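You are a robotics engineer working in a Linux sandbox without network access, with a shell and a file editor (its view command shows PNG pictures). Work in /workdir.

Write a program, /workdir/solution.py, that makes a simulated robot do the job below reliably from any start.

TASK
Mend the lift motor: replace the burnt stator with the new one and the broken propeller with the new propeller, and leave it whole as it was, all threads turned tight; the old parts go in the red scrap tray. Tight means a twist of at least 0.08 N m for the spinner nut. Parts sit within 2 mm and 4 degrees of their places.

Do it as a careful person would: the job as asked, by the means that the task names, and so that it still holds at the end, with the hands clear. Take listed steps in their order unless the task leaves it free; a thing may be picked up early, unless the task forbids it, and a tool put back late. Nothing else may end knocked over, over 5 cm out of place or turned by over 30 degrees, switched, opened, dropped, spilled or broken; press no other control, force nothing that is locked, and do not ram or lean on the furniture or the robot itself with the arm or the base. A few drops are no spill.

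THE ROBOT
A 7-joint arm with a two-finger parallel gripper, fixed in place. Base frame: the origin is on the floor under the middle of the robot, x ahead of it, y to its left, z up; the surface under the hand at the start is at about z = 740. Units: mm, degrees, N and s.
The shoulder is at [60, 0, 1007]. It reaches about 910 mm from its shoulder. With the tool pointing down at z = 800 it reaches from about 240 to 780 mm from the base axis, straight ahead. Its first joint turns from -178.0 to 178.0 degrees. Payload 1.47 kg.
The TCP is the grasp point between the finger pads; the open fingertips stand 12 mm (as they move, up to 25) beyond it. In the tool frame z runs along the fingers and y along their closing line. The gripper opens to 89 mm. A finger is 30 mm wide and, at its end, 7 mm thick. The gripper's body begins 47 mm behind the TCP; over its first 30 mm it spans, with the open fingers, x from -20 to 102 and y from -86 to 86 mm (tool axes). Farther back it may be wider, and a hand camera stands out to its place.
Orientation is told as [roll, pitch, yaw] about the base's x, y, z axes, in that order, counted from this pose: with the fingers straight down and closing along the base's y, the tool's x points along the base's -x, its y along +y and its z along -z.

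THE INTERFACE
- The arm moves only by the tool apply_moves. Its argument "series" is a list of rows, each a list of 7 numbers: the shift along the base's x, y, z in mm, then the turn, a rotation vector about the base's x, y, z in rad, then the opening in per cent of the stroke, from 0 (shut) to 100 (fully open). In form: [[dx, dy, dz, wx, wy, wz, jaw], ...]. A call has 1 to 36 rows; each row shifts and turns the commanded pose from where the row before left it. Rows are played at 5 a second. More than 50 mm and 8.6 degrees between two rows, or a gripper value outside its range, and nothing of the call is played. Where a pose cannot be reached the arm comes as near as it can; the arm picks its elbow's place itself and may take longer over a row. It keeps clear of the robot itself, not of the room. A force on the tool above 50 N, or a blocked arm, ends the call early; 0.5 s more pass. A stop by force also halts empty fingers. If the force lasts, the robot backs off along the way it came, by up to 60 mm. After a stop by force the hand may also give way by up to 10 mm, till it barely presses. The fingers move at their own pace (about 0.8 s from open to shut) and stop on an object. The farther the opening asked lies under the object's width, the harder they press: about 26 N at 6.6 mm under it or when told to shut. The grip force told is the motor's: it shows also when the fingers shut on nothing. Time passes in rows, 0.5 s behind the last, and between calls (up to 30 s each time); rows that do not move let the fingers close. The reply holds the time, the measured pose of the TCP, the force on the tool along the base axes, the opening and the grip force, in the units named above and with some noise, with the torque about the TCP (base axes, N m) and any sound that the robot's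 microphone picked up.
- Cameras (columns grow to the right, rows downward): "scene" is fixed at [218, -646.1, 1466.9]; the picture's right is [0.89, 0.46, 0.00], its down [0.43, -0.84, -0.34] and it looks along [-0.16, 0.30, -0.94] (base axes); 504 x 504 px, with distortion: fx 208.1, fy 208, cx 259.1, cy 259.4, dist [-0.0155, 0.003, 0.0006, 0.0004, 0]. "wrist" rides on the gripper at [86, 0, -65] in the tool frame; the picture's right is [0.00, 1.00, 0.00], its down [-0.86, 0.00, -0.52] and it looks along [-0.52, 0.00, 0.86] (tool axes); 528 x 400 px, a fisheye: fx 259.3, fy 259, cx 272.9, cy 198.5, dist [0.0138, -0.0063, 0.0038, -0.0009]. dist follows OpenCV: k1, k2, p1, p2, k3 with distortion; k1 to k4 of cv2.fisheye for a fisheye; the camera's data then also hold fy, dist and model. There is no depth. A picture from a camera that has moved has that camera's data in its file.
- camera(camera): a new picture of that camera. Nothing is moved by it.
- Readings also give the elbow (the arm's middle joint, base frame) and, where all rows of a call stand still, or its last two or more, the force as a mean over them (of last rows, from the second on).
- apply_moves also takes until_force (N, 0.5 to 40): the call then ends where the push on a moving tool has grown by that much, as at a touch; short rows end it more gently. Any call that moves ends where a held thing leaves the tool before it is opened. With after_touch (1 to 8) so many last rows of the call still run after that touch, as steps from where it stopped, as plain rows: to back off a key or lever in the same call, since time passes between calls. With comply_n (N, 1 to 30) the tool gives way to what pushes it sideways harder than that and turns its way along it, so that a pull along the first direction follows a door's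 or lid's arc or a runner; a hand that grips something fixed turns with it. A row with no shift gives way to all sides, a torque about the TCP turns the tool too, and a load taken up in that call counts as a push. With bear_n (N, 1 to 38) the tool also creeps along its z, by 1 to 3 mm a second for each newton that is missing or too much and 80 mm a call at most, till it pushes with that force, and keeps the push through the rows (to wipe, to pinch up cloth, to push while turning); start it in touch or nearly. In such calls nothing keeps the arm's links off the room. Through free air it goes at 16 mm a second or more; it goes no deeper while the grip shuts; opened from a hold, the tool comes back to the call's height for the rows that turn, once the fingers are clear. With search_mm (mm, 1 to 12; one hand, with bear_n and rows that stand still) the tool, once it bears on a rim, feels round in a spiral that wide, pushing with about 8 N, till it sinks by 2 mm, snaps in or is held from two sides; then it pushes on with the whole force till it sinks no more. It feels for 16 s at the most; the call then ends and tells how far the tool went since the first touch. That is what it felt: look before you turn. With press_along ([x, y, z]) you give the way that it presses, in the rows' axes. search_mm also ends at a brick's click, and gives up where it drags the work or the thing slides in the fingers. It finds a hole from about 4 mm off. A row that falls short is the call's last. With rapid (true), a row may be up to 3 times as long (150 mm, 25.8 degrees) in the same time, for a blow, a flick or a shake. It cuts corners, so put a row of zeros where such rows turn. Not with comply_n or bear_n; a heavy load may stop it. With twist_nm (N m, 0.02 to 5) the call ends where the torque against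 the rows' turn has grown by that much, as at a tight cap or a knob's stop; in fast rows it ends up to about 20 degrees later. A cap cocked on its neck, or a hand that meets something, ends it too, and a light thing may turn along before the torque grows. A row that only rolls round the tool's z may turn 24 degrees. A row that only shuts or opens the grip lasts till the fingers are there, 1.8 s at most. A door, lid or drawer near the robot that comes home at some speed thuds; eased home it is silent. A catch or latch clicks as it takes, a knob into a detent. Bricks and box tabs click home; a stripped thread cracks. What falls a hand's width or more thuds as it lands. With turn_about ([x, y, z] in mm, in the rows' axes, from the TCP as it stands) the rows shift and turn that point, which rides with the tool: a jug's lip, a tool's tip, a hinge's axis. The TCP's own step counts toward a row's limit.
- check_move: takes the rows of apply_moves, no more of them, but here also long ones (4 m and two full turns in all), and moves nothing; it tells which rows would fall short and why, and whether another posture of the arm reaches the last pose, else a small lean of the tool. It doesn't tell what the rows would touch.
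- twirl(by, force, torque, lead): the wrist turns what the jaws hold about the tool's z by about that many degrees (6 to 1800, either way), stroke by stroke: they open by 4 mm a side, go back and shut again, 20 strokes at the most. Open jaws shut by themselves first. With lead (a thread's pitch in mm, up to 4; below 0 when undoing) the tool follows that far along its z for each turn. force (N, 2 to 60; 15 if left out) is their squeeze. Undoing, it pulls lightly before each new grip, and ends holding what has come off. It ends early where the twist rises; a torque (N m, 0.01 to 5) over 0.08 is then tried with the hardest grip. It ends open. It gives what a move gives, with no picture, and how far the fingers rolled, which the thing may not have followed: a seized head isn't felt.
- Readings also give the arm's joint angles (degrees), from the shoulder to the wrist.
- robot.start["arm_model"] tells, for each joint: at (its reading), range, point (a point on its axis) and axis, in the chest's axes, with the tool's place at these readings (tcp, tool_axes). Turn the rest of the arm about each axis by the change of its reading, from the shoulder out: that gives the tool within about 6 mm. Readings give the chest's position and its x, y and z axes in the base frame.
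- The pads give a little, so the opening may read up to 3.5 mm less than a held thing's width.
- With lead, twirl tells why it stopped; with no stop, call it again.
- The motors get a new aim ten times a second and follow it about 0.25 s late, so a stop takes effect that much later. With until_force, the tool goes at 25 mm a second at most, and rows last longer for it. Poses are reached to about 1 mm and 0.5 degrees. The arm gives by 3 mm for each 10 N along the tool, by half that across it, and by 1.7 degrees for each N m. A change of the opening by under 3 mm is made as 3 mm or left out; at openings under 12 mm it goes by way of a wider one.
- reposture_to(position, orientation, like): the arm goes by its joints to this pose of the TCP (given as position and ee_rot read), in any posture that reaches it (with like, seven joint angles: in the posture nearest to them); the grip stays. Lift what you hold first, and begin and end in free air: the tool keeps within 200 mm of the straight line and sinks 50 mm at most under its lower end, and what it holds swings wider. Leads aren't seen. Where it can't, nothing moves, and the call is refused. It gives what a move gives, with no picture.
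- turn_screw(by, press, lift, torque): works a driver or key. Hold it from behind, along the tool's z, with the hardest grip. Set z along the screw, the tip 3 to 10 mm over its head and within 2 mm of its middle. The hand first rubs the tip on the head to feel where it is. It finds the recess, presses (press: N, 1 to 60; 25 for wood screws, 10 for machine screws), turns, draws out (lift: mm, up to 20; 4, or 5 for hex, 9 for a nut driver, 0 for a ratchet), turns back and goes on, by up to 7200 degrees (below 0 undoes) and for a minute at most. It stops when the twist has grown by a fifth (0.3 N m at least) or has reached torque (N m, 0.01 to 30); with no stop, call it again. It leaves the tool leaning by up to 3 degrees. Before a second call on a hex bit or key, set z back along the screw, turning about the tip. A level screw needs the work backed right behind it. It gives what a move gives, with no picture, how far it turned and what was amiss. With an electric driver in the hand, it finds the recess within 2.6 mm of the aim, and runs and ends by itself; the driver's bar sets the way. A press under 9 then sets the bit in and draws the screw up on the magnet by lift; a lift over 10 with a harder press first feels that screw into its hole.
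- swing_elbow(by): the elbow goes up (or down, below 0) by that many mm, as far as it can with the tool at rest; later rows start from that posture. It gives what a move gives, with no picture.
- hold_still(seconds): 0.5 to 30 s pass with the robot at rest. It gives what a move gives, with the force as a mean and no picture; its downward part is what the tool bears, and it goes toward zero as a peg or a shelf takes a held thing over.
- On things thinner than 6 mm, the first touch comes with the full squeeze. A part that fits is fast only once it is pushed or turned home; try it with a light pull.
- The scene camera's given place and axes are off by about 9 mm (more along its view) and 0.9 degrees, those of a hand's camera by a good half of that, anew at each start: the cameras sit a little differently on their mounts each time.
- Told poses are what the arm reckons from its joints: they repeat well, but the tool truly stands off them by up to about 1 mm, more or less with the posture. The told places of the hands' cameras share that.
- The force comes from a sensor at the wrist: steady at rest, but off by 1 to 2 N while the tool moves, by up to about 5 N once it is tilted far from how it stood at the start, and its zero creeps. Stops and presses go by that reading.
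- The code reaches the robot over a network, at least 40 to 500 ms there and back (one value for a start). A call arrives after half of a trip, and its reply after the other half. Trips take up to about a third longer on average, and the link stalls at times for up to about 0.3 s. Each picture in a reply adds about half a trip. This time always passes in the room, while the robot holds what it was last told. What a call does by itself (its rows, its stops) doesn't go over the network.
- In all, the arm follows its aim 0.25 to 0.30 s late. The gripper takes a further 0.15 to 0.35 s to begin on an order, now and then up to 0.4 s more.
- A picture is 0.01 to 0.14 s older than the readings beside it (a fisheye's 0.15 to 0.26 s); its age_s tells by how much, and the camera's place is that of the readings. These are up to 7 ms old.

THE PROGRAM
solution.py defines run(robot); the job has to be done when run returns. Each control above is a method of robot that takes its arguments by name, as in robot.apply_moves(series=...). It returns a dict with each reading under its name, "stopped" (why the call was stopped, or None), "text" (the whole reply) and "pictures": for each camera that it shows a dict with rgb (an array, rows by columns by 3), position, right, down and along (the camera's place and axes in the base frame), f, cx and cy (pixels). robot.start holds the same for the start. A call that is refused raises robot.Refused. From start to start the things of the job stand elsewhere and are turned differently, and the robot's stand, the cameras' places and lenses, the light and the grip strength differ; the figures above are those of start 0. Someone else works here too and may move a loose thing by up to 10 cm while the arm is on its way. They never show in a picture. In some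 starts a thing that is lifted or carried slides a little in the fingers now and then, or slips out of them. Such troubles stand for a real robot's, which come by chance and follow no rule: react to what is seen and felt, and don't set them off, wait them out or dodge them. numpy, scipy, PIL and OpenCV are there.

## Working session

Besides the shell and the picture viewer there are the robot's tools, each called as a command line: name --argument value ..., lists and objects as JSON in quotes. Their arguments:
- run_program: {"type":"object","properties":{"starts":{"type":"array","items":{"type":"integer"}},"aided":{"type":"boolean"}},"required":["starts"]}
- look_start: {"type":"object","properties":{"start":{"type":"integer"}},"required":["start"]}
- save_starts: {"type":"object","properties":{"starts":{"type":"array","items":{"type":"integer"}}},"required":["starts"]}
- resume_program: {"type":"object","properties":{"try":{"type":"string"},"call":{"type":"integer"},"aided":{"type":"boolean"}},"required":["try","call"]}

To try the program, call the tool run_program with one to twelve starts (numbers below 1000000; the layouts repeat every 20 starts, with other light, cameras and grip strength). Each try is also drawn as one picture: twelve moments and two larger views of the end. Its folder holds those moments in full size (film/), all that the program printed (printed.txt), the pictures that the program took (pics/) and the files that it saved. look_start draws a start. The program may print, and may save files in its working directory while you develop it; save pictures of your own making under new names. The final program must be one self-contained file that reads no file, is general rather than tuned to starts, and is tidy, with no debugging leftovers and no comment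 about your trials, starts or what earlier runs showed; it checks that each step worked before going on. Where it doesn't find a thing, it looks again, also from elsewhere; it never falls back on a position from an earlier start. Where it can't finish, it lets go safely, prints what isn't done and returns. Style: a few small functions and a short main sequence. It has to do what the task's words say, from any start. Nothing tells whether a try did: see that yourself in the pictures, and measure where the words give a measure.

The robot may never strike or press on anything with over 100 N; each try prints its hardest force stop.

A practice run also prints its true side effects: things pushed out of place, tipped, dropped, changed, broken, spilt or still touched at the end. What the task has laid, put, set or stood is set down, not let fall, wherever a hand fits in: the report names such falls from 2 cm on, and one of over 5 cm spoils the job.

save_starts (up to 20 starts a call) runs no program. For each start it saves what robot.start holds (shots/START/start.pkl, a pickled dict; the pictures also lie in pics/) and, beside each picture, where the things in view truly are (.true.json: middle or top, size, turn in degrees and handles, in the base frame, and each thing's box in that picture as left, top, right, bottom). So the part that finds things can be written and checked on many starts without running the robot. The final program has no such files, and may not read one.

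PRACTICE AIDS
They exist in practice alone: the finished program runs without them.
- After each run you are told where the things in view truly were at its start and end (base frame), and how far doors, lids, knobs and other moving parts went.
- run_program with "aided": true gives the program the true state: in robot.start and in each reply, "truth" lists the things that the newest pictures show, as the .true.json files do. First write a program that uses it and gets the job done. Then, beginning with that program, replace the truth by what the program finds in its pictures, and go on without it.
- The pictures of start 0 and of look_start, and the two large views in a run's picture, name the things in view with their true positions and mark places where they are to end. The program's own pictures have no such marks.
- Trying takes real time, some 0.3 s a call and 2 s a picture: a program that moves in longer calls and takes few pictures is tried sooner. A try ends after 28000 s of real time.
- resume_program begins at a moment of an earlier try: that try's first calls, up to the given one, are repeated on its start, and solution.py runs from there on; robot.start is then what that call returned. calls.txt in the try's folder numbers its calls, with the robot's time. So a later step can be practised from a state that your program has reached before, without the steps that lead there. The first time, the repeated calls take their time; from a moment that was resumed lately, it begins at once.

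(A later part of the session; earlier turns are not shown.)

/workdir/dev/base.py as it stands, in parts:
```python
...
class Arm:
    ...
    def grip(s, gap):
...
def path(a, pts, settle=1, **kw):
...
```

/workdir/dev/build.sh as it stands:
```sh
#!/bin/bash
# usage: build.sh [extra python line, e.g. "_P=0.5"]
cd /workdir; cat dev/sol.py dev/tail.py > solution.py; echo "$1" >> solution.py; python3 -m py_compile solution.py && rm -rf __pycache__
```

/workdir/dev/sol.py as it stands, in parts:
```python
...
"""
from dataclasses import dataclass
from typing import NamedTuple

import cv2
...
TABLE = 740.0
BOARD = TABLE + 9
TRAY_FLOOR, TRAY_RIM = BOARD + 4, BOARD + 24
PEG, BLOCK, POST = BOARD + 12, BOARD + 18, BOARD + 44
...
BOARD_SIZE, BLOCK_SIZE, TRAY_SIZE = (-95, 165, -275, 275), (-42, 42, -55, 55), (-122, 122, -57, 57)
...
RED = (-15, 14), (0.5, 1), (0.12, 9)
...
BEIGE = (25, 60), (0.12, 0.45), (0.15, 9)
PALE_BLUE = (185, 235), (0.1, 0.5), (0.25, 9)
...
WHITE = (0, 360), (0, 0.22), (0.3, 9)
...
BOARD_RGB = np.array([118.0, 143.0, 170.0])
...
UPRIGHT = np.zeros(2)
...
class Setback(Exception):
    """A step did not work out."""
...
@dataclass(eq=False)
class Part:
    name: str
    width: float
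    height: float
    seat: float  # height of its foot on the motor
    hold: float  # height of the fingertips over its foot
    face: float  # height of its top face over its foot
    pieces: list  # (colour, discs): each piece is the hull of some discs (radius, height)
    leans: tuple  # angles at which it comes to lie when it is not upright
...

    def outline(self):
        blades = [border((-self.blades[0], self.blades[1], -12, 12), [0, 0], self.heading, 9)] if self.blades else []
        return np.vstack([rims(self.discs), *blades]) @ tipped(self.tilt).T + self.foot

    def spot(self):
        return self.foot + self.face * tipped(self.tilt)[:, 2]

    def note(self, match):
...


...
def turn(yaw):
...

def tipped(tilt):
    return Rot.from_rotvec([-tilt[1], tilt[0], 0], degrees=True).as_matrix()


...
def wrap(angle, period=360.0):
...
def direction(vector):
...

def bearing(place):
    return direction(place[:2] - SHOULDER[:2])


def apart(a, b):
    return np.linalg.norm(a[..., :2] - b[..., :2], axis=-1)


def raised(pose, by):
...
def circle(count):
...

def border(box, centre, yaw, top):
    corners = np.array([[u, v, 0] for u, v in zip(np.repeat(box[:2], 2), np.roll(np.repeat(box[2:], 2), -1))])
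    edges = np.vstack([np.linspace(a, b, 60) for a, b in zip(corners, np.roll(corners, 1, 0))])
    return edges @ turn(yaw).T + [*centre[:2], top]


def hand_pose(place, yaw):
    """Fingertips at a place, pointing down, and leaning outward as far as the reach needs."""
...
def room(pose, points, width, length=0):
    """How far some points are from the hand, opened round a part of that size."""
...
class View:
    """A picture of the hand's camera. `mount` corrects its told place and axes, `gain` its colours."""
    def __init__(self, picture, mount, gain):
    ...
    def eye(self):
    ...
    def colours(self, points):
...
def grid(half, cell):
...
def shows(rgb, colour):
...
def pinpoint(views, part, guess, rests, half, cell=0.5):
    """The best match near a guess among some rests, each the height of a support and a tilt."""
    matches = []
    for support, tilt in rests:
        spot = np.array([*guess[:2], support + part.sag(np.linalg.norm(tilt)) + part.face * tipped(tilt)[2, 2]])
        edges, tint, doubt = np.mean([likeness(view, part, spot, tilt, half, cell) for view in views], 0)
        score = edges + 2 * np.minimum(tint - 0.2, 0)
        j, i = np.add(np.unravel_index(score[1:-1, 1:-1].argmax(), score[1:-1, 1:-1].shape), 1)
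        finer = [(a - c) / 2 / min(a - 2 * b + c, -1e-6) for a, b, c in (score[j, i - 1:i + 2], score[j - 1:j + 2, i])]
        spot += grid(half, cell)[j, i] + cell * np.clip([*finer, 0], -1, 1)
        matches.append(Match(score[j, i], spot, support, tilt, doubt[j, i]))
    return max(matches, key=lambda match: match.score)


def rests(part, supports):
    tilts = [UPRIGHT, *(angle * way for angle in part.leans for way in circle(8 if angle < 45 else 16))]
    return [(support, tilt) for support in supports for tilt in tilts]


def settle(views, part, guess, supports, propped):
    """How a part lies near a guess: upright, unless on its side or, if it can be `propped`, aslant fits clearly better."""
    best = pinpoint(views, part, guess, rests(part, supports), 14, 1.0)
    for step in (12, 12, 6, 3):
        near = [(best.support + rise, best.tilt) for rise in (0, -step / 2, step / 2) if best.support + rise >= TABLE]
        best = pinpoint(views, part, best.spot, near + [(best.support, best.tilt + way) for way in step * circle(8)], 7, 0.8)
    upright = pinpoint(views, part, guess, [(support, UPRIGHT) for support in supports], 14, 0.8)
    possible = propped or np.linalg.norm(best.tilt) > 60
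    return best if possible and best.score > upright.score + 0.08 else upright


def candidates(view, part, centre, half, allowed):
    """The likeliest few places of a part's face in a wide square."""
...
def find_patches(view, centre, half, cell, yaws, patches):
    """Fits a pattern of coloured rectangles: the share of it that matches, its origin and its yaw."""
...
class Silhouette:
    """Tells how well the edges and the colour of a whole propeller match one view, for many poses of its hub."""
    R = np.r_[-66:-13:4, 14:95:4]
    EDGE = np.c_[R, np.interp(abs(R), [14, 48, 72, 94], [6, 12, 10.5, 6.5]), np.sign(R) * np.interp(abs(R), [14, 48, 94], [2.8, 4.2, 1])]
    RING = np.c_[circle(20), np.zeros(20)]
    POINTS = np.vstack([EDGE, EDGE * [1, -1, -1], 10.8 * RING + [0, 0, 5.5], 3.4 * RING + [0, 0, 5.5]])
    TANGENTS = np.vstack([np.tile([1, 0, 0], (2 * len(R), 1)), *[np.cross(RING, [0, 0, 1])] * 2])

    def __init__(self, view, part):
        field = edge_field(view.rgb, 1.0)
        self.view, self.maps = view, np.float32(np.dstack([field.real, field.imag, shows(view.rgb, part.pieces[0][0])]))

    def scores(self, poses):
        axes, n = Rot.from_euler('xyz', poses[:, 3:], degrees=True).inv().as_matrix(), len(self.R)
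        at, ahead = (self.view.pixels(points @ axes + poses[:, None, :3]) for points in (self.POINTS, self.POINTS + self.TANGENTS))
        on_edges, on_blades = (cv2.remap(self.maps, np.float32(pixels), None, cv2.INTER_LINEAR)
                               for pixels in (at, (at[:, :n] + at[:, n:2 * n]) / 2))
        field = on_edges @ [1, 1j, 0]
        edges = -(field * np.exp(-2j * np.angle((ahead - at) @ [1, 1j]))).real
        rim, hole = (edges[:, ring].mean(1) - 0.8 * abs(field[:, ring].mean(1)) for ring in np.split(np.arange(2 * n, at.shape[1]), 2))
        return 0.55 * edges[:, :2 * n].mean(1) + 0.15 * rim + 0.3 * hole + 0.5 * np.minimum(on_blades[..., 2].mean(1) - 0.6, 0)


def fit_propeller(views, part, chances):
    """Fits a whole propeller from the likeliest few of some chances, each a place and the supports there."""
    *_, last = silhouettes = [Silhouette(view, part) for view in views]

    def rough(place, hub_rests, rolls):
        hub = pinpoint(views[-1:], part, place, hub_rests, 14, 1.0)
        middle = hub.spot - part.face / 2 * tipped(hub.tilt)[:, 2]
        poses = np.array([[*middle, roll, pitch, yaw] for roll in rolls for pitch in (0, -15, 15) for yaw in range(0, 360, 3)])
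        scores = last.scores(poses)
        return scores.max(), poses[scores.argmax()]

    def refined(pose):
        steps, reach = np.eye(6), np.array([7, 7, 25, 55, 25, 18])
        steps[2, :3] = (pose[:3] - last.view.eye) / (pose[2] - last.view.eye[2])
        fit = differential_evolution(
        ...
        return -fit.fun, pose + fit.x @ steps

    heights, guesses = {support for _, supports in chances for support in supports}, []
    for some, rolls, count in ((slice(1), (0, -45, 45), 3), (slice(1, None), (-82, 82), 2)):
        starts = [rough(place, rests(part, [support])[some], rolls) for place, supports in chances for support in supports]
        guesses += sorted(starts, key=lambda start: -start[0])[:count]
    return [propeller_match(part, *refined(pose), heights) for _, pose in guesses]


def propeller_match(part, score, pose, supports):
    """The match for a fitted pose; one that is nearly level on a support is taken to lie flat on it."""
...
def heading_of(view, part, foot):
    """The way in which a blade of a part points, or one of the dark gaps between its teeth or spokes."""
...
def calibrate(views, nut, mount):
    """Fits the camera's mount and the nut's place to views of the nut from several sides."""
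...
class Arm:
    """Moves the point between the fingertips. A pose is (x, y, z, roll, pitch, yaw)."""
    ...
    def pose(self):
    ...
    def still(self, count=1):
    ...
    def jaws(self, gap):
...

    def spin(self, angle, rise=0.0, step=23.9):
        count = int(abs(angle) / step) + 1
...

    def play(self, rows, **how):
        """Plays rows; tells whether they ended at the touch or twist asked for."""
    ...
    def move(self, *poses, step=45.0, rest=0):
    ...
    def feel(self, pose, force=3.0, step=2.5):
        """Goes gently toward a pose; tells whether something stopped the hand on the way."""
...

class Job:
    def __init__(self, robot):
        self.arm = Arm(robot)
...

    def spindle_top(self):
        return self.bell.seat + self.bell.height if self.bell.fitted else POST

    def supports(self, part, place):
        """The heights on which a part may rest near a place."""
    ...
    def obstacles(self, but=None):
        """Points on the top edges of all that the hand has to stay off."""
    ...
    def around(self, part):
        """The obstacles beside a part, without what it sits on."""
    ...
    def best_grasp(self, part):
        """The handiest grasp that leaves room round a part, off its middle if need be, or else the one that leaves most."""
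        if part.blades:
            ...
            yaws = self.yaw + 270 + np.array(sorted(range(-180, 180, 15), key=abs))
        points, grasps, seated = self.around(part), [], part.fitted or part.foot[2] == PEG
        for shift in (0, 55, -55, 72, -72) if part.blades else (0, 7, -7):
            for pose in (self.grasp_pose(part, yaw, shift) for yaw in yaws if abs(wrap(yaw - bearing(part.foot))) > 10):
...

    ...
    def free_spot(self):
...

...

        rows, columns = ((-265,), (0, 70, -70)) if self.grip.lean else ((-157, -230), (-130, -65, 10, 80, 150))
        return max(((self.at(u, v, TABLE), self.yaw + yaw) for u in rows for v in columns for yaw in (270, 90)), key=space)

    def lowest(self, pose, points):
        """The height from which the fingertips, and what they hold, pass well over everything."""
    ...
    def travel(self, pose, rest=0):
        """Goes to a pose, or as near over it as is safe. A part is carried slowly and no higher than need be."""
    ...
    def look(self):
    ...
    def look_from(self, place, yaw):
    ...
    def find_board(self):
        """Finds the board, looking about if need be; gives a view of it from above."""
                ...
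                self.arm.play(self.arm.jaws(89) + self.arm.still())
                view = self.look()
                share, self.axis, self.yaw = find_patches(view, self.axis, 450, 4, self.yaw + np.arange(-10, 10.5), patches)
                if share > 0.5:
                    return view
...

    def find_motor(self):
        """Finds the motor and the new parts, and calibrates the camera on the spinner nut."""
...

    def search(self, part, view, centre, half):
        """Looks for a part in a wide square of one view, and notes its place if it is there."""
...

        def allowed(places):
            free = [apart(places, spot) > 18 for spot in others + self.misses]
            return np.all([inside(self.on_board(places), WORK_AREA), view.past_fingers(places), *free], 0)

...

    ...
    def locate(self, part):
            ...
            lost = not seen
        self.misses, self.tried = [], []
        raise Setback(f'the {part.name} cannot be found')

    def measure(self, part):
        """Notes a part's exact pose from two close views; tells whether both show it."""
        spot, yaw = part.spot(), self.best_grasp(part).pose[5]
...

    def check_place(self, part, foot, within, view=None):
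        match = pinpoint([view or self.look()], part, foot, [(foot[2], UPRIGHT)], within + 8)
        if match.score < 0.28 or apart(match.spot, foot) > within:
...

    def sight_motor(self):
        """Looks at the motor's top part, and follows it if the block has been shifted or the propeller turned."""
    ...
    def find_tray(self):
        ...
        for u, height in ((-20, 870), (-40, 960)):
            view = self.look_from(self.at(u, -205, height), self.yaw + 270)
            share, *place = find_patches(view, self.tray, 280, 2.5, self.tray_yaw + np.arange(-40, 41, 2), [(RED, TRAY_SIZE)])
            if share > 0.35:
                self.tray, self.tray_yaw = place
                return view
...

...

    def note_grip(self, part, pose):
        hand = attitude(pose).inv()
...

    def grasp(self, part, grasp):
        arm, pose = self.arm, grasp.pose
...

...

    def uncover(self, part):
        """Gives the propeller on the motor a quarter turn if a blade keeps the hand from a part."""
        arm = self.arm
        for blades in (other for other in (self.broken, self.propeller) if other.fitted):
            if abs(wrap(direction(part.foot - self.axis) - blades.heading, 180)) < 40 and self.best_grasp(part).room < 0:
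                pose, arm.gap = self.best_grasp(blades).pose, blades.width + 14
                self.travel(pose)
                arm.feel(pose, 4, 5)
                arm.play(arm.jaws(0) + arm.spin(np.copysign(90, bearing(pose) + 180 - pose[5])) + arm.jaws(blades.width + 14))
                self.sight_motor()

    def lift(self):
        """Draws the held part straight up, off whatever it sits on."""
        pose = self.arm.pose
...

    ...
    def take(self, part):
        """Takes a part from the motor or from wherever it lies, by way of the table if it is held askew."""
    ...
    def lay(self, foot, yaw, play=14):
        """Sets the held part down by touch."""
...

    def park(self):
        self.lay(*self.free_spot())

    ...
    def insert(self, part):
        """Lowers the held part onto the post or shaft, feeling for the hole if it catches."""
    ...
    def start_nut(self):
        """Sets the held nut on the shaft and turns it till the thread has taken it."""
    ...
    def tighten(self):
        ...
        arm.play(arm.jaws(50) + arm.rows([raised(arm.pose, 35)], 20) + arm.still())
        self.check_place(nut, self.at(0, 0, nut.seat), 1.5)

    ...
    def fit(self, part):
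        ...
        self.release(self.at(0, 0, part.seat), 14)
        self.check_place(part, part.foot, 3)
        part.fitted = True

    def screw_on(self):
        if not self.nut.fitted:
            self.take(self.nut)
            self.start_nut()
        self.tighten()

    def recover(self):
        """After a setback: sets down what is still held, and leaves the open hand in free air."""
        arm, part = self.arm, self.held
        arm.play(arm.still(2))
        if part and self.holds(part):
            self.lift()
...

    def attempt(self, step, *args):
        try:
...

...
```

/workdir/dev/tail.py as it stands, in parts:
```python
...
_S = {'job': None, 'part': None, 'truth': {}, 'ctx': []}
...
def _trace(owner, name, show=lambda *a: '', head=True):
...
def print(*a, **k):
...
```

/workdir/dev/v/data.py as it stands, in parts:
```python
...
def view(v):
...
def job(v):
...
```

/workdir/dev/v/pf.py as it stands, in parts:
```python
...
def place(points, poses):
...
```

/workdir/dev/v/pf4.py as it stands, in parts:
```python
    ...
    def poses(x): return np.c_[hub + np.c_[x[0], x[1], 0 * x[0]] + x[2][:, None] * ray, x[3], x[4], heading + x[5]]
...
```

```bash
cd /workdir; grep -l "crack" runs/*/log.txt | head; grep -h "heard" runs/03[23]*/log.txt | sed 's/.*heard/heard/' | sort | uniq -c | sort -rn | head; awk 'length > 120 {print FILENAME":"NR": "$0}' dev/sol.py | cut -d: -f2-; python3 -m pyflakes dev/sol.py 2>&1 | head
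```

```text
     20 heard: snap
     20 heard: pop
      1 heard: thud
138:     old_hub, new_hub = ([(colour, [(10.8, 0), (10.8, 11)]), (colour, [(10.8, 11)]), (None, [(3.4, 11)])] for colour in (BEIGE, WHITE))
335:     """How a part lies near a guess: upright, unless on its side or, if it can be `propped`, aslant fits clearly better."""
339:         best = pinpoint(views, part, best.spot, near + [(best.support, best.tilt + way) for way in step * circle(8)], 7, 0.8)
374:     EDGE = np.c_[R, np.interp(abs(R), [14, 48, 72, 94], [6, 12, 10.5, 6.5]), np.sign(R) * np.interp(abs(R), [14, 48, 94], [2.8, 4.2, 1])]
385:         at, ahead = (self.view.pixels(points @ axes + poses[:, None, :3]) for points in (self.POINTS, self.POINTS + self.TANGENTS))
390:         rim, hole = (edges[:, ring].mean(1) - 0.8 * abs(field[:, ring].mean(1)) for ring in np.split(np.arange(2 * n, at.shape[1]), 2))
391:         return 0.55 * edges[:, :2 * n].mean(1) + 0.15 * rim + 0.3 * hole + 0.5 * np.minimum(on_blades[..., 2].mean(1) - 0.6, 0)
401:         poses = np.array([[*middle, roll, pitch, yaw] for roll in rolls for pitch in (0, -15, 15) for yaw in range(0, 360, 3)])
409:             lambda x: -np.mean([silhouette.scores(pose + x.T @ steps) for silhouette in silhouettes], 0), np.c_[-reach, reach],
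415:         starts = [rough(place, rests(part, [support])[some], rolls) for place, supports in chances for support in supports]
434:         scores = Silhouette(view, part).scores(np.array([[*raised(foot, part.face / 2), 0, 0, k / 2] for k in range(720)]))
595:         return np.vstack(edges + [part.outline() for part in self.parts if part.foot is not None and part not in (but, self.held)])
618:         """The handiest grasp that leaves room round a part, off its middle if need be, or else the one that leaves most."""
652:         return max(((self.at(u, v, TABLE), self.yaw + yaw) for u in rows for v in columns for yaw in (270, 90)), key=space)
659:         clear = (z for z in np.arange(TRAY_RIM + 8, 900, 4) if room(raised(pose, z - 18 - pose[2]), points, width, length) > 8)
698:             share, self.axis, self.yaw = find_patches(view, np.array([*view.eye[:2], BOARD]), 900, 8, range(-180, 180, 4), patches)
703:                 share, self.axis, self.yaw = find_patches(view, self.axis, 450, 4, self.yaw + np.arange(-10, 10.5), patches)
746:         others = [other.spot() for other in self.parts if other is not part and other.foot is not None and not other.fitted]
795:         supports, propped = self.supports(part, spot) or [BLOCK], apart(self.obstacles(part), spot).min() < part.width / 2 + 10
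826:             share, *place = find_patches(view, self.tray, 280, 2.5, self.tray_yaw + np.arange(-40, 41, 2), [(RED, TRAY_SIZE)])
868:         """The best way to push a part in some direction with the shut fingers: its merit, and its first and last pose."""
880:                     strokes.append((gain + 20 * min(*(room(pose, points, -14) for pose in poses), 2), poses[0], poses[-1]))
904:             if abs(wrap(direction(part.foot - self.axis) - blades.heading, 180)) < 40 and self.best_grasp(part).room < 0:
908:                 arm.play(arm.jaws(0) + arm.spin(np.copysign(90, bearing(pose) + 180 - pose[5])) + arm.jaws(blades.width + 14))
python3.13: No module named pyflakes
```

```bash
cd /workdir; cp dev/sol.py dev/sol_v6.py; python3 - <<'E'
s=open('/workdir/dev/sol.py').read()
def rep(a,b):
    global s
    assert s.count(a)==1,(s.count(a),a)
    s=s.replace(a,b)

rep("""    old_hub, new_hub = ([(colour, [(10.8, 0), (10.8, 11)]), (colour, [(10.8, 11)]), (None, [(3.4, 11)])] for colour in (BEIGE, WHITE))
""","""    old_hub, new_hub = ([(colour, [(10.8, 0), (10.8, 11)]), (colour, [(10.8, 11)]), (None, [(3.4, 11)])]
                        for colour in (BEIGE, WHITE))
""")
rep('''    """How a part lies near a guess: upright, unless on its side or, if it can be `propped`, aslant fits clearly better."""
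''','''    """How a part lies near a guess: upright, unless it clearly fits better on its side or, if `propped`, aslant."""
''')
rep("""        near = [(best.support + rise, best.tilt) for rise in (0, -step / 2, step / 2) if best.support + rise >= TABLE]
        best = pinpoint(views, part, best.spot, near + [(best.support, best.tilt + way) for way in step * circle(8)], 7, 0.8)
""","""        near = [(best.support + rise, best.tilt) for rise in (0, -step / 2, step / 2) if best.support + rise >= TABLE]
        near += [(best.support, best.tilt + way) for way in step * circle(8)]
        best = pinpoint(views, part, best.spot, near, 7, 0.8)
""")
old=s[s.index("    R = np.r_[-66:-13:4, 14:95:4]"):s.index("    def __init__(self, view, part):")]
rep(old,"""    SPAN = np.r_[-66:-13:4, 14:95:4]
    EDGE = np.c_[SPAN, np.interp(abs(SPAN), [14, 48, 72, 94], [6, 12, 10.5, 6.5]),
                 np.sign(SPAN) * np.interp(abs(SPAN), [14, 48, 94], [2.8, 4.2, 1])]
    RING = np.c_[circle(20), np.zeros(20)]
    POINTS = np.vstack([EDGE, EDGE * [1, -1, -1], 10.8 * RING + [0, 0, 5.5], 3.4 * RING + [0, 0, 5.5]])
    TANGENTS = np.vstack([np.tile([1, 0, 0], (2 * len(SPAN), 1)), *[np.cross(RING, [0, 0, 1])] * 2])

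""")
rep("""        self.view, self.maps = view, np.float32(np.dstack([field.real, field.imag, shows(view.rgb, part.pieces[0][0])]))
""","""        self.view = view
        self.maps = np.float32(np.dstack([field.real, field.imag, shows(view.rgb, part.pieces[0][0])]))
""")
old=s[s.index("    def scores(self, poses):"):s.index("def fit_propeller(")]
rep(old,"""    def scores(self, poses):
        axes, n = Rot.from_euler('xyz', poses[:, 3:], degrees=True).inv().as_matrix(), len(self.SPAN)
        at, ahead = (self.view.pixels(points @ axes + poses[:, None, :3])
                     for points in (self.POINTS, self.POINTS + self.TANGENTS))
        on_edges, on_blades = (cv2.remap(self.maps, np.float32(pixels), None, cv2.INTER_LINEAR)
                               for pixels in (at, (at[:, :n] + at[:, n:2 * n]) / 2))
        field = on_edges @ [1, 1j, 0]
        edges = -(field * np.exp(-2j * np.angle((ahead - at) @ [1, 1j]))).real
        rim, hole = (edges[:, ring].mean(1) - 0.8 * abs(field[:, ring].mean(1))
                     for ring in np.split(np.arange(2 * n, at.shape[1]), 2))
        tint = np.minimum(on_blades[..., 2].mean(1) - 0.6, 0)
        return 0.55 * edges[:, :2 * n].mean(1) + 0.15 * rim + 0.3 * hole + 0.5 * tint


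""")
rep("""        poses = np.array([[*middle, roll, pitch, yaw] for roll in rolls for pitch in (0, -15, 15) for yaw in range(0, 360, 3)])
""","""        poses = np.array([[*middle, *angles] for angles in product(rolls, (0, -15, 15), range(0, 360, 3))])
""")
rep("""from dataclasses import dataclass
""","""from dataclasses import dataclass
from itertools import product
""")
rep("""            lambda x: -np.mean([silhouette.scores(pose + x.T @ steps) for silhouette in silhouettes], 0), np.c_[-reach, reach],
            x0=np.zeros(6), popsize=20, maxiter=80, tol=0, seed=0, polish=False, updating='deferred', vectorized=True)
""","""            lambda x: -np.mean([silhouette.scores(pose + x.T @ steps) for silhouette in silhouettes], 0),
            np.c_[-reach, reach], x0=np.zeros(6), popsize=20, maxiter=80, tol=0, seed=0, polish=False,
            updating='deferred', vectorized=True)
""")
rep("""    heights, guesses = {support for _, supports in chances for support in supports}, []
    for some, rolls, count in ((slice(1), (0, -45, 45), 3), (slice(1, None), (-82, 82), 2)):
        starts = [rough(place, rests(part, [support])[some], rolls) for place, supports in chances for support in supports]
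        guesses += sorted(starts, key=lambda start: -start[0])[:count]
    return [propeller_match(part, *refined(pose), heights) for _, pose in guesses]
""","""    seeds = [(place, rests(part, [support])) for place, supports in chances for support in supports]
    flat = [rough(place, ways[:1], (0, -45, 45)) for place, ways in seeds]
    on_edge = [rough(place, ways[1:], (-82, 82)) for place, ways in seeds]
    flat, on_edge = (sorted(guesses, key=lambda guess: -guess[0]) for guesses in (flat, on_edge))
    heights = {support for _, supports in chances for support in supports}
    return [propeller_match(part, *refined(pose), heights) for _, pose in flat[:3] + on_edge[:2]]
""")
rep("""        scores = Silhouette(view, part).scores(np.array([[*raised(foot, part.face / 2), 0, 0, k / 2] for k in range(720)]))
""","""        poses = np.array([[*raised(foot, part.face / 2), 0, 0, k / 2] for k in range(720)])
        scores = Silhouette(view, part).scores(poses)
""")
rep("""        return np.vstack(edges + [part.outline() for part in self.parts if part.foot is not None and part not in (but, self.held)])
""","""        edges += [part.outline() for part in self.parts if part.foot is not None and part not in (but, self.held)]
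        return np.vstack(edges)
""")
rep('''        """The handiest grasp that leaves room round a part, off its middle if need be, or else the one that leaves most."""
''','''        """The handiest grasp with room round a part, off its middle if need be, or else the one with most room."""
''')
rep("""        points, grasps, seated = self.around(part), [], part.fitted or part.foot[2] == PEG
""","""        points, grasps = self.around(part), []
        seated = not part.tilt.any() and (apart(part.foot, self.axis) < 3 or part.foot[2] == PEG)
""")
rep("""        rows, columns = ((-265,), (0, 70, -70)) if self.grip.lean else ((-157, -230), (-130, -65, 10, 80, 150))
        return max(((self.at(u, v, TABLE), self.yaw + yaw) for u in rows for v in columns for yaw in (270, 90)), key=space)
""","""        rows, columns = ((-265,), (0, 70, -70)) if self.grip.lean else ((-157, -230), (-130, -65, 10, 80, 150))
        choices = [(self.at(u, v, TABLE), self.yaw + yaw) for u, v, yaw in product(rows, columns, (270, 90))]
        return max(choices, key=space)
""")
rep("""        clear = (z for z in np.arange(TRAY_RIM + 8, 900, 4) if room(raised(pose, z - 18 - pose[2]), points, width, length) > 8)
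""","""        heights = np.arange(TRAY_RIM + 8, 900, 4)
        clear = (z for z in heights if room(raised(pose, z - 18 - pose[2]), points, width, length) > 8)
""")
rep("""            share, self.axis, self.yaw = find_patches(view, np.array([*view.eye[:2], BOARD]), 900, 8, range(-180, 180, 4), patches)
""","""            below = np.array([*view.eye[:2], BOARD])
            share, self.axis, self.yaw = find_patches(view, below, 900, 8, range(-180, 180, 4), patches)
""")
rep("""                view = self.look()
                share, self.axis, self.yaw = find_patches(view, self.axis, 450, 4, self.yaw + np.arange(-10, 10.5), patches)
""","""                view, yaws = self.look(), self.yaw + np.arange(-10, 11)
                share, self.axis, self.yaw = find_patches(view, self.axis, 450, 4, yaws, patches)
""")
rep("""        others = [other.spot() for other in self.parts if other is not part and other.foot is not None and not other.fitted]
""","""        loose = [other for other in self.parts if other is not part and other.foot is not None and not other.fitted]
""")
rep("""            free = [apart(places, spot) > 18 for spot in others + self.misses]
""","""            free = [apart(places, spot) > 18 for spot in [other.spot() for other in loose] + self.misses]
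""")
rep("""        supports, propped = self.supports(part, spot) or [BLOCK], apart(self.obstacles(part), spot).min() < part.width / 2 + 10
""","""        supports = self.supports(part, spot) or [BLOCK]
        propped = apart(self.obstacles(part), spot).min() < part.width / 2 + 10
""")
rep("""            view = self.look_from(self.at(u, -205, height), self.yaw + 270)
            share, *place = find_patches(view, self.tray, 280, 2.5, self.tray_yaw + np.arange(-40, 41, 2), [(RED, TRAY_SIZE)])
""","""            view = self.look_from(self.at(u, -205, height), self.yaw + 270)
            yaws = self.tray_yaw + np.arange(-40, 41, 2)
            share, *place = find_patches(view, self.tray, 280, 2.5, yaws, [(RED, TRAY_SIZE)])
""")
rep('''        """The best way to push a part in some direction with the shut fingers: its merit, and its first and last pose."""
''','''        """The best way to push a part in some direction with the shut fingers: its merit, first and last pose."""
''')
rep("""                    strokes.append((gain + 20 * min(*(room(pose, points, -14) for pose in poses), 2), poses[0], poses[-1]))
""","""                    space = min(room(pose, points, -14) for pose in poses)
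                    strokes.append((gain + 20 * min(space, 2), poses[0], poses[-1]))
""")
old=s[s.index("    def uncover(self, part):"):s.index("    def lift(self):")]
rep(old,'''    def uncover(self, part):
        """Gives the propeller on the motor a quarter turn if a blade keeps the hand from a part."""
        arm, propeller = self.arm, self.broken if self.broken.fitted else self.propeller
        under_blade = abs(wrap(direction(part.foot - self.axis) - propeller.heading, 180)) < 40
        if propeller.fitted and under_blade and self.best_grasp(part).room < 0:
            pose, arm.gap = self.best_grasp(propeller).pose, propeller.width + 14
            self.travel(pose)
            arm.feel(pose, 4, 5)
            quarter = np.copysign(90, bearing(pose) + 180 - pose[5])
            arm.play(arm.jaws(0) + arm.spin(quarter) + arm.jaws(propeller.width + 14))
            self.sight_motor()

''')
open('/workdir/dev/sol.py','w').write(s)
E
awk 'length > 120 {print NR": "$0}' dev/sol.py; python3 -m py_compile dev/sol.py; grep -n "^def \|^class \|    def " dev/sol.py | wc -l
python3 - <<'E'
import ast
t=ast.parse(open('/workdir/dev/sol.py').read())
for n in ast.walk(t):
    if isinstance(n,(ast.FunctionDef,ast.ClassDef)) and not ast.get_docstring(n): print(n.name, n.end_lineno-n.lineno+1, end='; ')
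print()
print(sorted([(n.end_lineno-n.lineno+1,n.name) for n in ast.walk(t) if isinstance(n,ast.FunctionDef)])[-12:])
E
```

```text
130
Part 43; turn 2; tipped 2; attitude 2; wrap 2; direction 2; bearing 2; apart 2; raised 2; circle 3; rims 2; inside 3; border 4; grid 4; shows 4; correlate 2; rests 3; Job 615; run 20; length 2; lying 2; discs 2; outline 3; spot 2; note 3; __init__ 4; eye 2; pixels 6; past_fingers 3; colours 2; __init__ 4; scores 12; rough 6; refined 8; __init__ 3; pose 6; still 2; jaws 3; spin 3; move 2; __init__ 9; at 2; on_board 2; in_tray 2; is_scrapped 2; spindle_top 2; held_foot 2; look 2; look_from 3; check_place 4; holds 2; check_grip 3; note_grip 8; grasp 16; park 2; put_aside 3; fit 6; screw_on 5; attempt 7; misfit 4; space 3; allowed 3; 
[(16, 'take'), (17, 'pick'), (17, 'supports'), (17, 'tighten'), (17, 'unscrew'), (18, 'find_board'), (18, 'locate'), (18, 'search'), (20, 'make_parts'), (20, 'run'), (26, 'fit_propeller'), (32, 'find_motor')]
```

```bash
cd /workdir; python3 - <<'E'
s=open('/workdir/dev/sol.py').read()
def rep(a,b):
    global s
    assert s.count(a)==1,(s.count(a),a)
    s=s.replace(a,b)
old=s[s.index("    def find_motor(self):"):s.index("    def search(self, part, view, centre, half):")]
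rep(old,'''    def balanced(self, view):
        """Sets the camera's colours by the board in a view, and gives that view with them."""
        rgb = view.colours(self.at(35, 0, BOARD) + grid(125, 4))
        self.gain[:] = BOARD_RGB / np.median(rgb[shows(rgb, PALE_BLUE)], 0)
        self.gain /= self.gain.mean()
        return View(view.told, self.mount, self.gain)

    def views_of_nut(self, overview):
        """Finds the spinner nut and looks at it from above, from both sides, and from close by at three yaws."""
        arm, nut, yaw = self.arm, self.nut, self.yaw + 180
        spot = next(candidates(overview, nut, self.at(0, 0, nut.seat + nut.face), 40, lambda places: 1))
        views = []
        for v in (0, 55, -55):
            arm.move(hand_pose(raised(spot, 50) + turn(self.yaw) @ [0, v, 0], yaw), rest=1)
            views.append(self.look())
        match = pinpoint(views[:1], nut, spot, [(nut.seat, UPRIGHT)], 25)
        if match.score < 0.35:
            raise Setback('the spinner nut is not in sight')
        nut.note(match)
        arm.move(hand_pose(raised(nut.foot, 50), yaw), hand_pose(raised(nut.foot, 8), yaw))
        for angle in (90, -90, -90):
            arm.play(arm.spin(angle) + arm.still(2))
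            views.append(self.look())
        return views

    def find_motor(self):
        """Finds the motor and the new parts, and calibrates the camera on the spinner nut."""
        self.mount[:], self.gain[:] = 0, 1
        overview = self.balanced(self.find_board())
        views = self.views_of_nut(overview)
        calibrate(views, self.nut, self.mount)
        self.axis = self.nut.foot
        self.tray, self.tray_yaw = self.at(35, -208, TRAY_RIM), self.yaw
        for part in (self.nut, self.collar, self.broken, self.bell, self.burnt, self.base):
            part.foot, part.tilt, part.fitted = self.at(0, 0, part.seat), UPRIGHT, True
        self.broken.heading = self.propeller.lined_up = heading_of(views[-3], self.broken, self.broken.foot)
        self.propeller.heading, self.stator.lined_up, self.bell.lined_up = self.yaw, self.yaw + 15, self.yaw
        for part in (self.stator, self.propeller):
            self.search(part, overview, self.at(-70, 0, BOARD), 340)

''')
def doc(sig, text, ind=4):
    rep(sig+"\n", sig+"\n"+" "*ind+'"""'+text+'"""\n')
doc("class Part:", "A part's shape and looks, and what is known of where it is.")
doc("def tipped(tilt):", "The axes of a part with that tilt.")
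doc("def bearing(place):", "The direction in which a place lies from the shoulder.")
doc("def apart(a, b):", "The level distance between places.")
doc("def border(box, centre, yaw, top):", "Points round a rectangle.")
doc("def rests(part, supports):", "The ways in which a part may rest: each the height of a support and a tilt.")
doc("class Job:", "What is known of the bench, and the steps of the work.")
doc("    def outline(self):", "Points on its edges, where it now is.", 8)
doc("    def spot(self):", "The middle of its top face.", 8)
doc("    def spin(self, angle, rise=0.0, step=23.9):", "Rows that roll the hand about the vertical.", 8)
doc("    def check_place(self, part, foot, within, view=None):", "Makes sure by sight that a part stands upright at a place.", 8)
doc("    def note_grip(self, part, pose):", "Works out how a part sits in the hand that shut on it at a pose.", 8)
doc("    def grasp(self, part, grasp):", "Feels down round a part, shuts the fingers and draws it up a little.", 8)
doc("    def park(self):", "Sets the held part down on a free spot of the table.", 8)
doc("    def attempt(self, step, *args):", "Runs a step once; tells whether it worked.", 8)
rep('''    """The best match near a guess among some rests, each the height of a support and a tilt."""''','''    """The best match near a guess among some rests."""''')
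open('/workdir/dev/sol.py','w').write(s)
E
cat >> dev/tail.py <<'E'
_HIDE = False
_fit = Job.fit
def _hiding(self, part):
    if _HIDE and part is self.propeller and not _S.get('hid'):
        _S['hid'] = True
        for p, u, v in ((self.collar, -8, -82), (self.nut, -12, 75)):
            self.take(p); self.lay(self.at(u, v, BOARD), self.yaw + 270)
    return _fit(self, part)
Job.fit = _hiding
E
dev/build.sh "_HIDE=True"; awk 'length > 120 {print NR": "$0}' dev/sol.py
```

```text
(no output)
```

run_program --starts '[120,124]' --aided true

```text
start 120: the program ran to its end; ended at 950 s after 323 calls; force stops 0; side effects: none; picture: runs/034_start120/film.png
truly, at the start (base frame, mm): new stator middle [470.0, -578.0, 756.0], turned -46.0 degrees; new propeller middle [539.0, -433.0, 766.0], turned 135.0 degrees; propeller collar middle [366.0, -542.0, 816.0], turned -135.0 degrees; motor bell middle [366.0, -542.0, 802.0], turned -135.0 degrees; spinner nut middle [366.0, -542.0, 833.0], turned -135.0 degrees; burnt stator middle [366.0, -542.0, 785.0], turned -135.0 degrees; broken propeller middle [375.0, -530.0, 806.0], turned -127.0 degrees; lift scrap top [243.0, -714.0, 753.0], turned -135.0 degrees; motor test block middle [366.0, -542.0, 771.0], turned -135.0 degrees; blue project board middle [390.0, -567.0, 756.0], turned -135.0 degrees
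truly, at the end (base frame, mm): new stator middle [365.0, -542.0, 785.0], turned -45.0 degrees; new propeller middle [365.0, -542.0, 806.0], turned 148.0 degrees; propeller collar middle [365.0, -542.0, 816.0], turned 46.0 degrees; motor bell middle [365.0, -542.0, 802.0], turned -135.0 degrees; spinner nut middle [365.0, -542.0, 833.0], turned 97.0 degrees; burnt stator middle [188.0, -690.0, 760.0], turned -135.0 degrees; broken propeller middle [259.0, -705.0, 758.0], turned 134.0 degrees; lift scrap top [243.0, -714.0, 753.0], turned -135.0 degrees; motor test block middle [365.0, -542.0, 771.0], turned -135.0 degrees; blue project board middle [390.0, -567.0, 756.0], turned -135.0 degrees; red scrap tray middle [243.0, -714.0, 761.0], turned -135.0 degrees; lift motor leaflet middle [588.0, -751.0, 873.0], turned -134.0 degrees
the collar cannot be found
the collar cannot be found
The motor is mended.

start 124: the program ran to its end; ended at 635 s after 265 calls; force stops 0; side effects: none; picture: runs/034_start124/film.png
truly, at the start (base frame, mm): new stator middle [702.0, 112.0, 756.0], turned -50.0 degrees; new propeller middle [637.0, 175.0, 766.0], turned -180.0 degrees; propeller collar middle [592.0, -25.0, 816.0], turned -90.0 degrees; motor bell middle [592.0, -25.0, 802.0], turned -90.0 degrees; spinner nut middle [592.0, -25.0, 833.0], turned -90.0 degrees; broken propeller middle [590.0, -10.0, 806.0], turned -82.0 degrees; lift scrap top [627.0, -233.0, 753.0], turned -90.0 degrees; motor test block middle [592.0, -25.0, 771.0], turned -90.0 degrees; blue project board middle [627.0, -25.0, 756.0], turned -90.0 degrees
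truly, at the end (base frame, mm): new stator middle [592.0, -25.0, 785.0], turned -59.0 degrees; new propeller middle [592.0, -25.0, 806.0], turned -170.0 degrees; propeller collar middle [592.0, -25.0, 816.0], turned 89.0 degrees; motor bell middle [592.0, -25.0, 802.0], turned -90.0 degrees; spinner nut middle [592.0, -25.0, 833.0], turned 138.0 degrees; burnt stator middle [571.0, -254.0, 760.0], turned -90.0 degrees; broken propeller middle [634.0, -216.0, 758.0], turned 180.0 degrees; lift scrap top [627.0, -233.0, 753.0], turned -90.0 degrees; motor test block middle [592.0, -25.0, 771.0], turned -90.0 degrees; blue project board middle [627.0, -25.0, 756.0], turned -90.0 degrees; red scrap tray middle [627.0, -233.0, 761.0], turned -90.0 degrees; lift motor leaflet middle [895.0, -42.0, 873.0], turned -94.0 degrees
The motor is mended.
```

```bash
cd /workdir; ls runs | tail -4; wc -l dev/sol.py; n=$(grep -n "> fit collar" runs/034_start120/log.txt | head -1 | cut -d: -f1); sed -n "$n,\$p" runs/034_start120/log.txt | grep -E "PRINT|= locate|> nudge|> uncover|> survey|= best_grasp|FAILED|= search|= settle|= sight" | cut -c1-170 | sed 's/  */ /g' | head -60
```

```text
033_start118
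033_start119
034_start120
034_start124
1214 dev/sol.py
 = search collar False [ 301.9 -593.4 749. ] [0. 0.]
> survey collar
 = search collar True [ 303.3 -593.5 760. ] [-83.1 34.4]
 = search collar False [ 303.3 -593.5 760. ] [-83.1 34.4]
 = settle collar 0.57 [ 301.3 -593.2 757. ] on 749 tilt [0. 0.]
 = measure collar FAILED
> survey collar
 = search collar False [ 301.3 -593.6 749. ] [0. 0.]
 = search collar False [ 301.3 -593.6 749. ] [0. 0.]
 = search collar False [ 301.3 -593.6 749. ] [0. 0.]
 = search collar False [ 301.3 -593.6 749. ] [0. 0.]
 = search collar False [ 301.3 -593.6 749. ] [0. 0.]
 = search collar False [ 301.3 -593.6 749. ] [0. 0.]
PRINT Setback: the collar cannot be found
 = sight_motor [ 366.3 -541.1 820. ]
 = search collar False [ 301.3 -593.6 749. ] [0. 0.]
> survey collar
 = search collar True [ 303.2 -593.5 760. ] [-83.1 34.4]
 = search collar True [ 301.6 -593. 749. ] [0. 0.]
 = settle collar 0.61 [ 301.4 -593.4 757. ] on 749 tilt [0. 0.]
 = measure collar FAILED
 = search collar False [ 301.6 -593.8 749. ] [0. 0.]
> survey collar
 = search collar False [ 301.6 -593.8 749. ] [0. 0.]
 = search collar False [ 301.6 -593.8 749. ] [0. 0.]
 = search collar False [ 301.6 -593.8 749. ] [0. 0.]
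 = search collar False [ 301.6 -593.8 749. ] [0. 0.]
 = search collar False [ 301.6 -593.8 749. ] [0. 0.]
 = search collar False [ 301.6 -593.8 749. ] [0. 0.]
PRINT Setback: the collar cannot be found
 = sight_motor [ 366.3 -541.1 820. ]
 = search collar True [ 301.2 -592.8 749. ] [0. 0.]
 = settle collar 0.92 [ 301.4 -593.3 757. ] on 749 tilt [0. 0.]
 = locate collar [ 301.4 -593.3 749. ] mid [ 301.4 -593.3 753. ] tilt [0. 0.] head 0.0 TRUE [300.0, -595.0, 753.0] foot 749.0 yaw -134.0 tilt 0
> uncover collar
 = sight_motor [ 366.3 -541.1 820. ]
 = best_grasp collar uv [ -7.5 -83. ] room 5.0 shift 0 yaw 90 z 750.8
 = search spinner nut True [ 411.6 -480.6 749. ] [0. 0.]
 = settle spinner nut 0.91 [ 412.1 -480.3 760. ] on 749 tilt [0. 0.]
 = locate spinner nut [ 411.9 -480.7 749. ] mid [ 411.9 -480.7 761.5] tilt [0. 0.] head 0.0 TRUE [411.0, -482.0, 761.0] foot 749.0 yaw 52.0 tilt 0
> uncover spinner nut
 = best_grasp spinner nut uv [-11.9 74.8] room 3.8 shift 0 yaw -90 z 751.0
PRINT The motor is mended.
```

```bash
cd /workdir; python3 - <<'E'
s=open('/workdir/dev/sol.py').read()
def rep(a,b):
    global s
    assert s.count(a)==1,(s.count(a),a)
    s=s.replace(a,b)
old=s[s.index("    def uncover(self, part):"):s.index("    def lift(self):")]
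rep(old,'''    def turn_propeller(self, by):
        """Turns the propeller on the motor by its hub, or half a turn more or less if the wrist needs that."""
        arm, propeller = self.arm, self.mounted_propeller()
        pose, arm.gap = self.best_grasp(propeller).pose, propeller.width + 14
        roll = 180 + bearing(pose) - pose[5]
        by = min((angle for angle in (by, by - 180, by + 180) if abs(roll - angle) < 165), key=abs)
        self.travel(pose)
        arm.feel(pose, 4, 5)
        arm.play(arm.jaws(0) + arm.spin(by, step=12) + arm.still(2) + arm.jaws(propeller.width + 14))
        self.sight_motor()

    def uncover(self, part):
        """Turns the propeller on the motor aside if a blade keeps the hand from a part."""
        propeller = self.mounted_propeller()
        if propeller and abs(wrap(direction(part.foot - self.axis) - propeller.heading, 180)) < 40:
            if self.best_grasp(part).room < 0:
                self.turn_propeller(90)

''')
rep('''    def spindle_top(self):''','''    def mounted_propeller(self):
        return next((part for part in (self.broken, self.propeller) if part.fitted), None)

    def spindle_top(self):''')
rep('''        self.misses, self.tried = [], []
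        raise Setback(f'the {part.name} cannot be found')
''','''        self.misses, self.tried = [], []
        if self.mounted_propeller():
            self.turn_propeller(90)  # a blade may hide it
        raise Setback(f'the {part.name} cannot be found')
''')
rep('''        self.check_place(part, part.foot, 3)
        part.fitted = True
''','''        view = self.look()
        self.check_place(part, part.foot, 3, view)
        part.fitted, part.heading = True, heading_of(view, part, part.foot)
''')
rep('''    def screw_on(self):
        if not self.nut.fitted:
            self.take(self.nut)
            self.start_nut()
''','''    def screw_on(self):
        """Screws the nut on, with the propeller pointing as the old one did."""
        if not self.nut.fitted:
            self.take(self.nut)
            askew = wrap(self.propeller.lined_up - self.propeller.heading, 180)
            if abs(askew) > 2.5:
                self.park()
                self.turn_propeller(askew)
                self.take(self.nut)
            self.start_nut()
''')
rep('''    def check_place(self, part, foot, within, view=None):''','''    def check_place(self, part, foot, within, view):''')
rep("pinpoint([view or self.look()], part, foot,","pinpoint([view], part, foot,")
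rep("self.check_place(nut, self.at(0, 0, nut.seat), 1.5)","self.check_place(nut, self.at(0, 0, nut.seat), 1.5, self.look())")
open('/workdir/dev/sol.py','w').write(s)
E
python3 - <<'E'
import sys; sys.path.insert(0,'/workdir/dev/v')
from data import *
# heading of the new propeller in the view taken after letting go of it
out=[]
for f in sorted(glob.glob('/workdir/runs/03[23]_start*')):
    for v in views(f):
        if v['part']=='new propeller' and v['ctx']==['fit','check_place']:
            j=job(v); t=v['truth'].get('new propeller')
            if t: out.append(round(float(sol.wrap(sol.heading_of(view(v), j.propeller, j.at(0,0,j.propeller.seat))-t['yaw'],180)),1))
print(out)
E
cat >> dev/tail.py <<'E'
_trace(Job, 'turn_propeller', lambda r, j, by: f'by {by:.1f} now {j.mounted_propeller().heading}')
E
dev/build.sh "_HIDE=True"; awk 'length > 120 {print NR": "$0}' dev/sol.py
```

```text
[-0.5, 0.0, 0.0, 0.5, 0.5, 0.5, 0.0, 0.0, 0.0, 0.5, 0.0, -0.5, 0.5, -0.5, 0.0, -0.5, 0.0, 0.0, 0.0]
```

run_program --starts '[120,128]' --aided true

```text
start 120: the program ran to its end; ended at 878 s after 310 calls; force stops 0; side effects: none; picture: runs/035_start120/film.png
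truly, at the start (base frame, mm): new stator middle [470.0, -578.0, 756.0], turned -46.0 degrees; new propeller middle [539.0, -433.0, 766.0], turned 135.0 degrees; propeller collar middle [366.0, -542.0, 816.0], turned -135.0 degrees; motor bell middle [366.0, -542.0, 802.0], turned -135.0 degrees; spinner nut middle [366.0, -542.0, 833.0], turned -135.0 degrees; burnt stator middle [366.0, -542.0, 785.0], turned -135.0 degrees; broken propeller middle [375.0, -530.0, 806.0], turned -127.0 degrees; lift scrap top [243.0, -714.0, 753.0], turned -135.0 degrees; motor test block middle [366.0, -542.0, 771.0], turned -135.0 degrees; blue project board middle [390.0, -567.0, 756.0], turned -135.0 degrees
truly, at the end (base frame, mm): new stator middle [366.0, -542.0, 785.0], turned -46.0 degrees; new propeller middle [365.0, -542.0, 806.0], turned 52.0 degrees; propeller collar middle [365.0, -542.0, 816.0], turned -49.0 degrees; motor bell middle [366.0, -542.0, 802.0], turned -135.0 degrees; spinner nut middle [366.0, -542.0, 833.0], turned -145.0 degrees; burnt stator middle [189.0, -690.0, 760.0], turned -135.0 degrees; broken propeller middle [261.0, -706.0, 758.0], turned 134.0 degrees; lift scrap top [244.0, -714.0, 753.0], turned -135.0 degrees; motor test block middle [366.0, -542.0, 771.0], turned -135.0 degrees; blue project board middle [391.0, -567.0, 756.0], turned -135.0 degrees; red scrap tray middle [244.0, -714.0, 761.0], turned -135.0 degrees; lift motor leaflet middle [588.0, -751.0, 873.0], turned -134.0 degrees
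the collar cannot be found
The motor is mended.

start 128: the program ran to its end; ended at 765 s after 316 calls; force stops 1, the hardest at 50 N; side effects: none; picture: runs/035_start128/film.png
truly, at the start (base frame, mm): new stator middle [503.0, -347.0, 756.0], turned -9.0 degrees; new propeller middle [716.0, -327.0, 766.0], turned 135.0 degrees; propeller collar middle [542.0, -436.0, 816.0], turned -135.0 degrees; motor bell middle [542.0, -436.0, 802.0], turned -135.0 degrees; spinner nut middle [542.0, -436.0, 833.0], turned -135.0 degrees; burnt stator middle [542.0, -436.0, 785.0], turned -135.0 degrees; broken propeller middle [551.0, -424.0, 806.0], turned -127.0 degrees; lift scrap top [420.0, -608.0, 753.0], turned -135.0 degrees; red scrap tray middle [420.0, -608.0, 761.0], turned -135.0 degrees; motor test block middle [542.0, -436.0, 771.0], turned -135.0 degrees; landing pad middle [243.0, -757.0, 764.0], its own corners [[245.0, -767.0, 741.0], [253.0, -642.0, 750.0], [271.0, -712.0, 830.0], [236.0, -911.0, 741.0]], 19% lying open; blue project board middle [567.0, -461.0, 756.0], turned -135.0 degrees
truly, at the end (base frame, mm): new stator middle [542.0, -437.0, 785.0], turned -18.0 degrees; new propeller middle [542.0, -437.0, 806.0], turned 51.0 degrees; propeller collar middle [542.0, -437.0, 816.0], turned -49.0 degrees; motor bell middle [542.0, -437.0, 802.0], turned -136.0 degrees; spinner nut middle [542.0, -437.0, 833.0], turned -86.0 degrees; burnt stator middle [364.0, -588.0, 760.0], turned -133.0 degrees; broken propeller middle [437.0, -604.0, 758.0], turned 133.0 degrees; lift scrap top [420.0, -608.0, 753.0], turned -135.0 degrees; motor test block middle [542.0, -437.0, 771.0], turned -135.0 degrees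; blue project board middle [567.0, -461.0, 756.0], turned -135.0 degrees; red scrap tray middle [420.0, -608.0, 761.0], turned -135.0 degrees; lift motor leaflet middle [747.0, -650.0, 873.0], turned -138.0 degrees
the collar cannot be found
The motor is mended.
```

```bash
cd /workdir; grep -B3 -A2 "passed its limit" runs/035_start128/log.txt | cut -c1-220 | sed 's/  */ /g'; grep -h "= turn_prop" runs/035*/log.txt; grep -n "force on the tool passed" -r runs/035_start128/printed.txt runs/035_start128/calls.txt | head -3
```

```text
 138 t316 app 3 [ 541.9 -437. 873.8] [ -0.1 -0.3 -136. ] F [-0.1 0.2 0.7] Tz -0.01 gap 62.0 j 5 -4 -84 
 139 t317 app 1 [ 541.9 -437. 873.8] [ -0.1 -0.3 -136. ] F [0. 0.3 0.7] Tz 0.0 gap 0.0 j 5 -4 -84 
 140 t320 app 10 until=3.0 [ 542.4 -437.1 853.1] [ 0. 0.2 -136. ] F [-0.3 0.3 0.8] Tz -0.01 gap 0.0 j 6 -4 -84 row 10: the force on the tool changed by as much 
 141 t322 app 8 bear_=23 [ 543.7 -438. 852. ] [ 1.1 0.2 -136. ] F [-2.5 2.3 15.5] Tz -0.01 gap 0.0 j 6 -4 -84 row 8: the force on the tool passed its limit at heard: snap
 142 t323 app 2 [ 544. -437.9 901. ] [ 1.2 0.3 -136. ] F [0.1 0.3 0.1] Tz -0.01 gap 0.0 j 6 -4 -84 
> locate collar
  = turn_propeller by 90.0 now 320.5
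  = turn_propeller by -88.0 now 231.5
  = turn_propeller by 90.0 now 322.5
  = turn_propeller by -89.5 now 231.0
```

```bash
cd /workdir; cat dev/sol.py > solution.py; cat >> solution.py <<'E'


def run(robot):
    arm = Arm(robot)
    arm.gap = 0
    arm.play(arm.still(8), bear_n=23, comply_n=1)
    print(arm.now['text'][:900])
E
```

```text
(no output)
```

resume_program --try "035_start128" --call 140 --aided true

```text
start 128: the program ran to its end; ended at 322 s after 1 calls; force stops 0; side effects: lift bell is still touched; picture: runs/036_start128/film.png
truly, at the start (base frame, mm): new stator middle [503.0, -347.0, 756.0], turned -9.0 degrees; new propeller middle [716.0, -327.0, 766.0], turned 135.0 degrees; propeller collar middle [542.0, -436.0, 816.0], turned -135.0 degrees; motor bell middle [542.0, -436.0, 802.0], turned -135.0 degrees; spinner nut middle [542.0, -436.0, 833.0], turned -135.0 degrees; burnt stator middle [542.0, -436.0, 785.0], turned -135.0 degrees; broken propeller middle [551.0, -424.0, 806.0], turned -127.0 degrees; lift scrap top [420.0, -608.0, 753.0], turned -135.0 degrees; red scrap tray middle [420.0, -608.0, 761.0], turned -135.0 degrees; motor test block middle [542.0, -436.0, 771.0], turned -135.0 degrees; landing pad middle [243.0, -757.0, 764.0], its own corners [[245.0, -767.0, 741.0], [253.0, -642.0, 750.0], [271.0, -712.0, 830.0], [236.0, -911.0, 741.0]], 19% lying open; blue project board middle [567.0, -461.0, 756.0], turned -135.0 degrees
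truly, at the end (base frame, mm): new stator middle [542.0, -437.0, 785.0], turned -18.0 degrees; new propeller middle [716.0, -327.0, 766.0], turned 135.0 degrees; propeller collar middle [386.0, -370.0, 744.0], turned -135.0 degrees; motor bell middle [543.0, -437.0, 802.0], turned -136.0 degrees; spinner nut middle [339.0, -415.0, 752.0], turned 34.0 degrees; burnt stator middle [364.0, -588.0, 760.0], turned -133.0 degrees; broken propeller middle [437.0, -604.0, 758.0], turned 133.0 degrees; lift scrap top [420.0, -608.0, 753.0], turned -135.0 degrees; motor test block middle [542.0, -437.0, 771.0], turned -135.0 degrees; blue project board middle [567.0, -461.0, 756.0], turned -135.0 degrees; red scrap tray middle [420.0, -608.0, 761.0], turned -135.0 degrees; lift motor leaflet middle [747.0, -650.0, 873.0], turned -138.0 degrees; landing pad middle [243.0, -757.0, 764.0], its own corners [[245.0, -767.0, 741.0], [253.0, -642.0, 750.0], [271.0, -712.0, 830.0], [236.0, -911.0, 741.0]], 19% lying open
time_s: 322.3
position: [543.5, -437.5, 851.4]
ee_rot: [1.0, -0.1, -136.0]
contact_force: [-2.4, 2.7, 22.3]
mean force: [-2.55, 2.54, 17.8]
ft_torque: [0.0, 0.02, -0.02]
finger_gap: 0.0
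grasp_force: 22.1
joint angles: [-45.8, 41.8, 5.3, 76.7, -4.3, 60.7, -83.8]
elbow: [227.0, -164.1, 1191.1]
joints allow a turn about the tool's z of: [280.0, -100.0]
chest position: [-0.3, 0.1, 1007.0]
chest axes: [[1.0, 0.0, 0.0005], [0.0, 1.0, -0.0004], [-0.0005, 0.0004, 1.0]]
heard: snap
```

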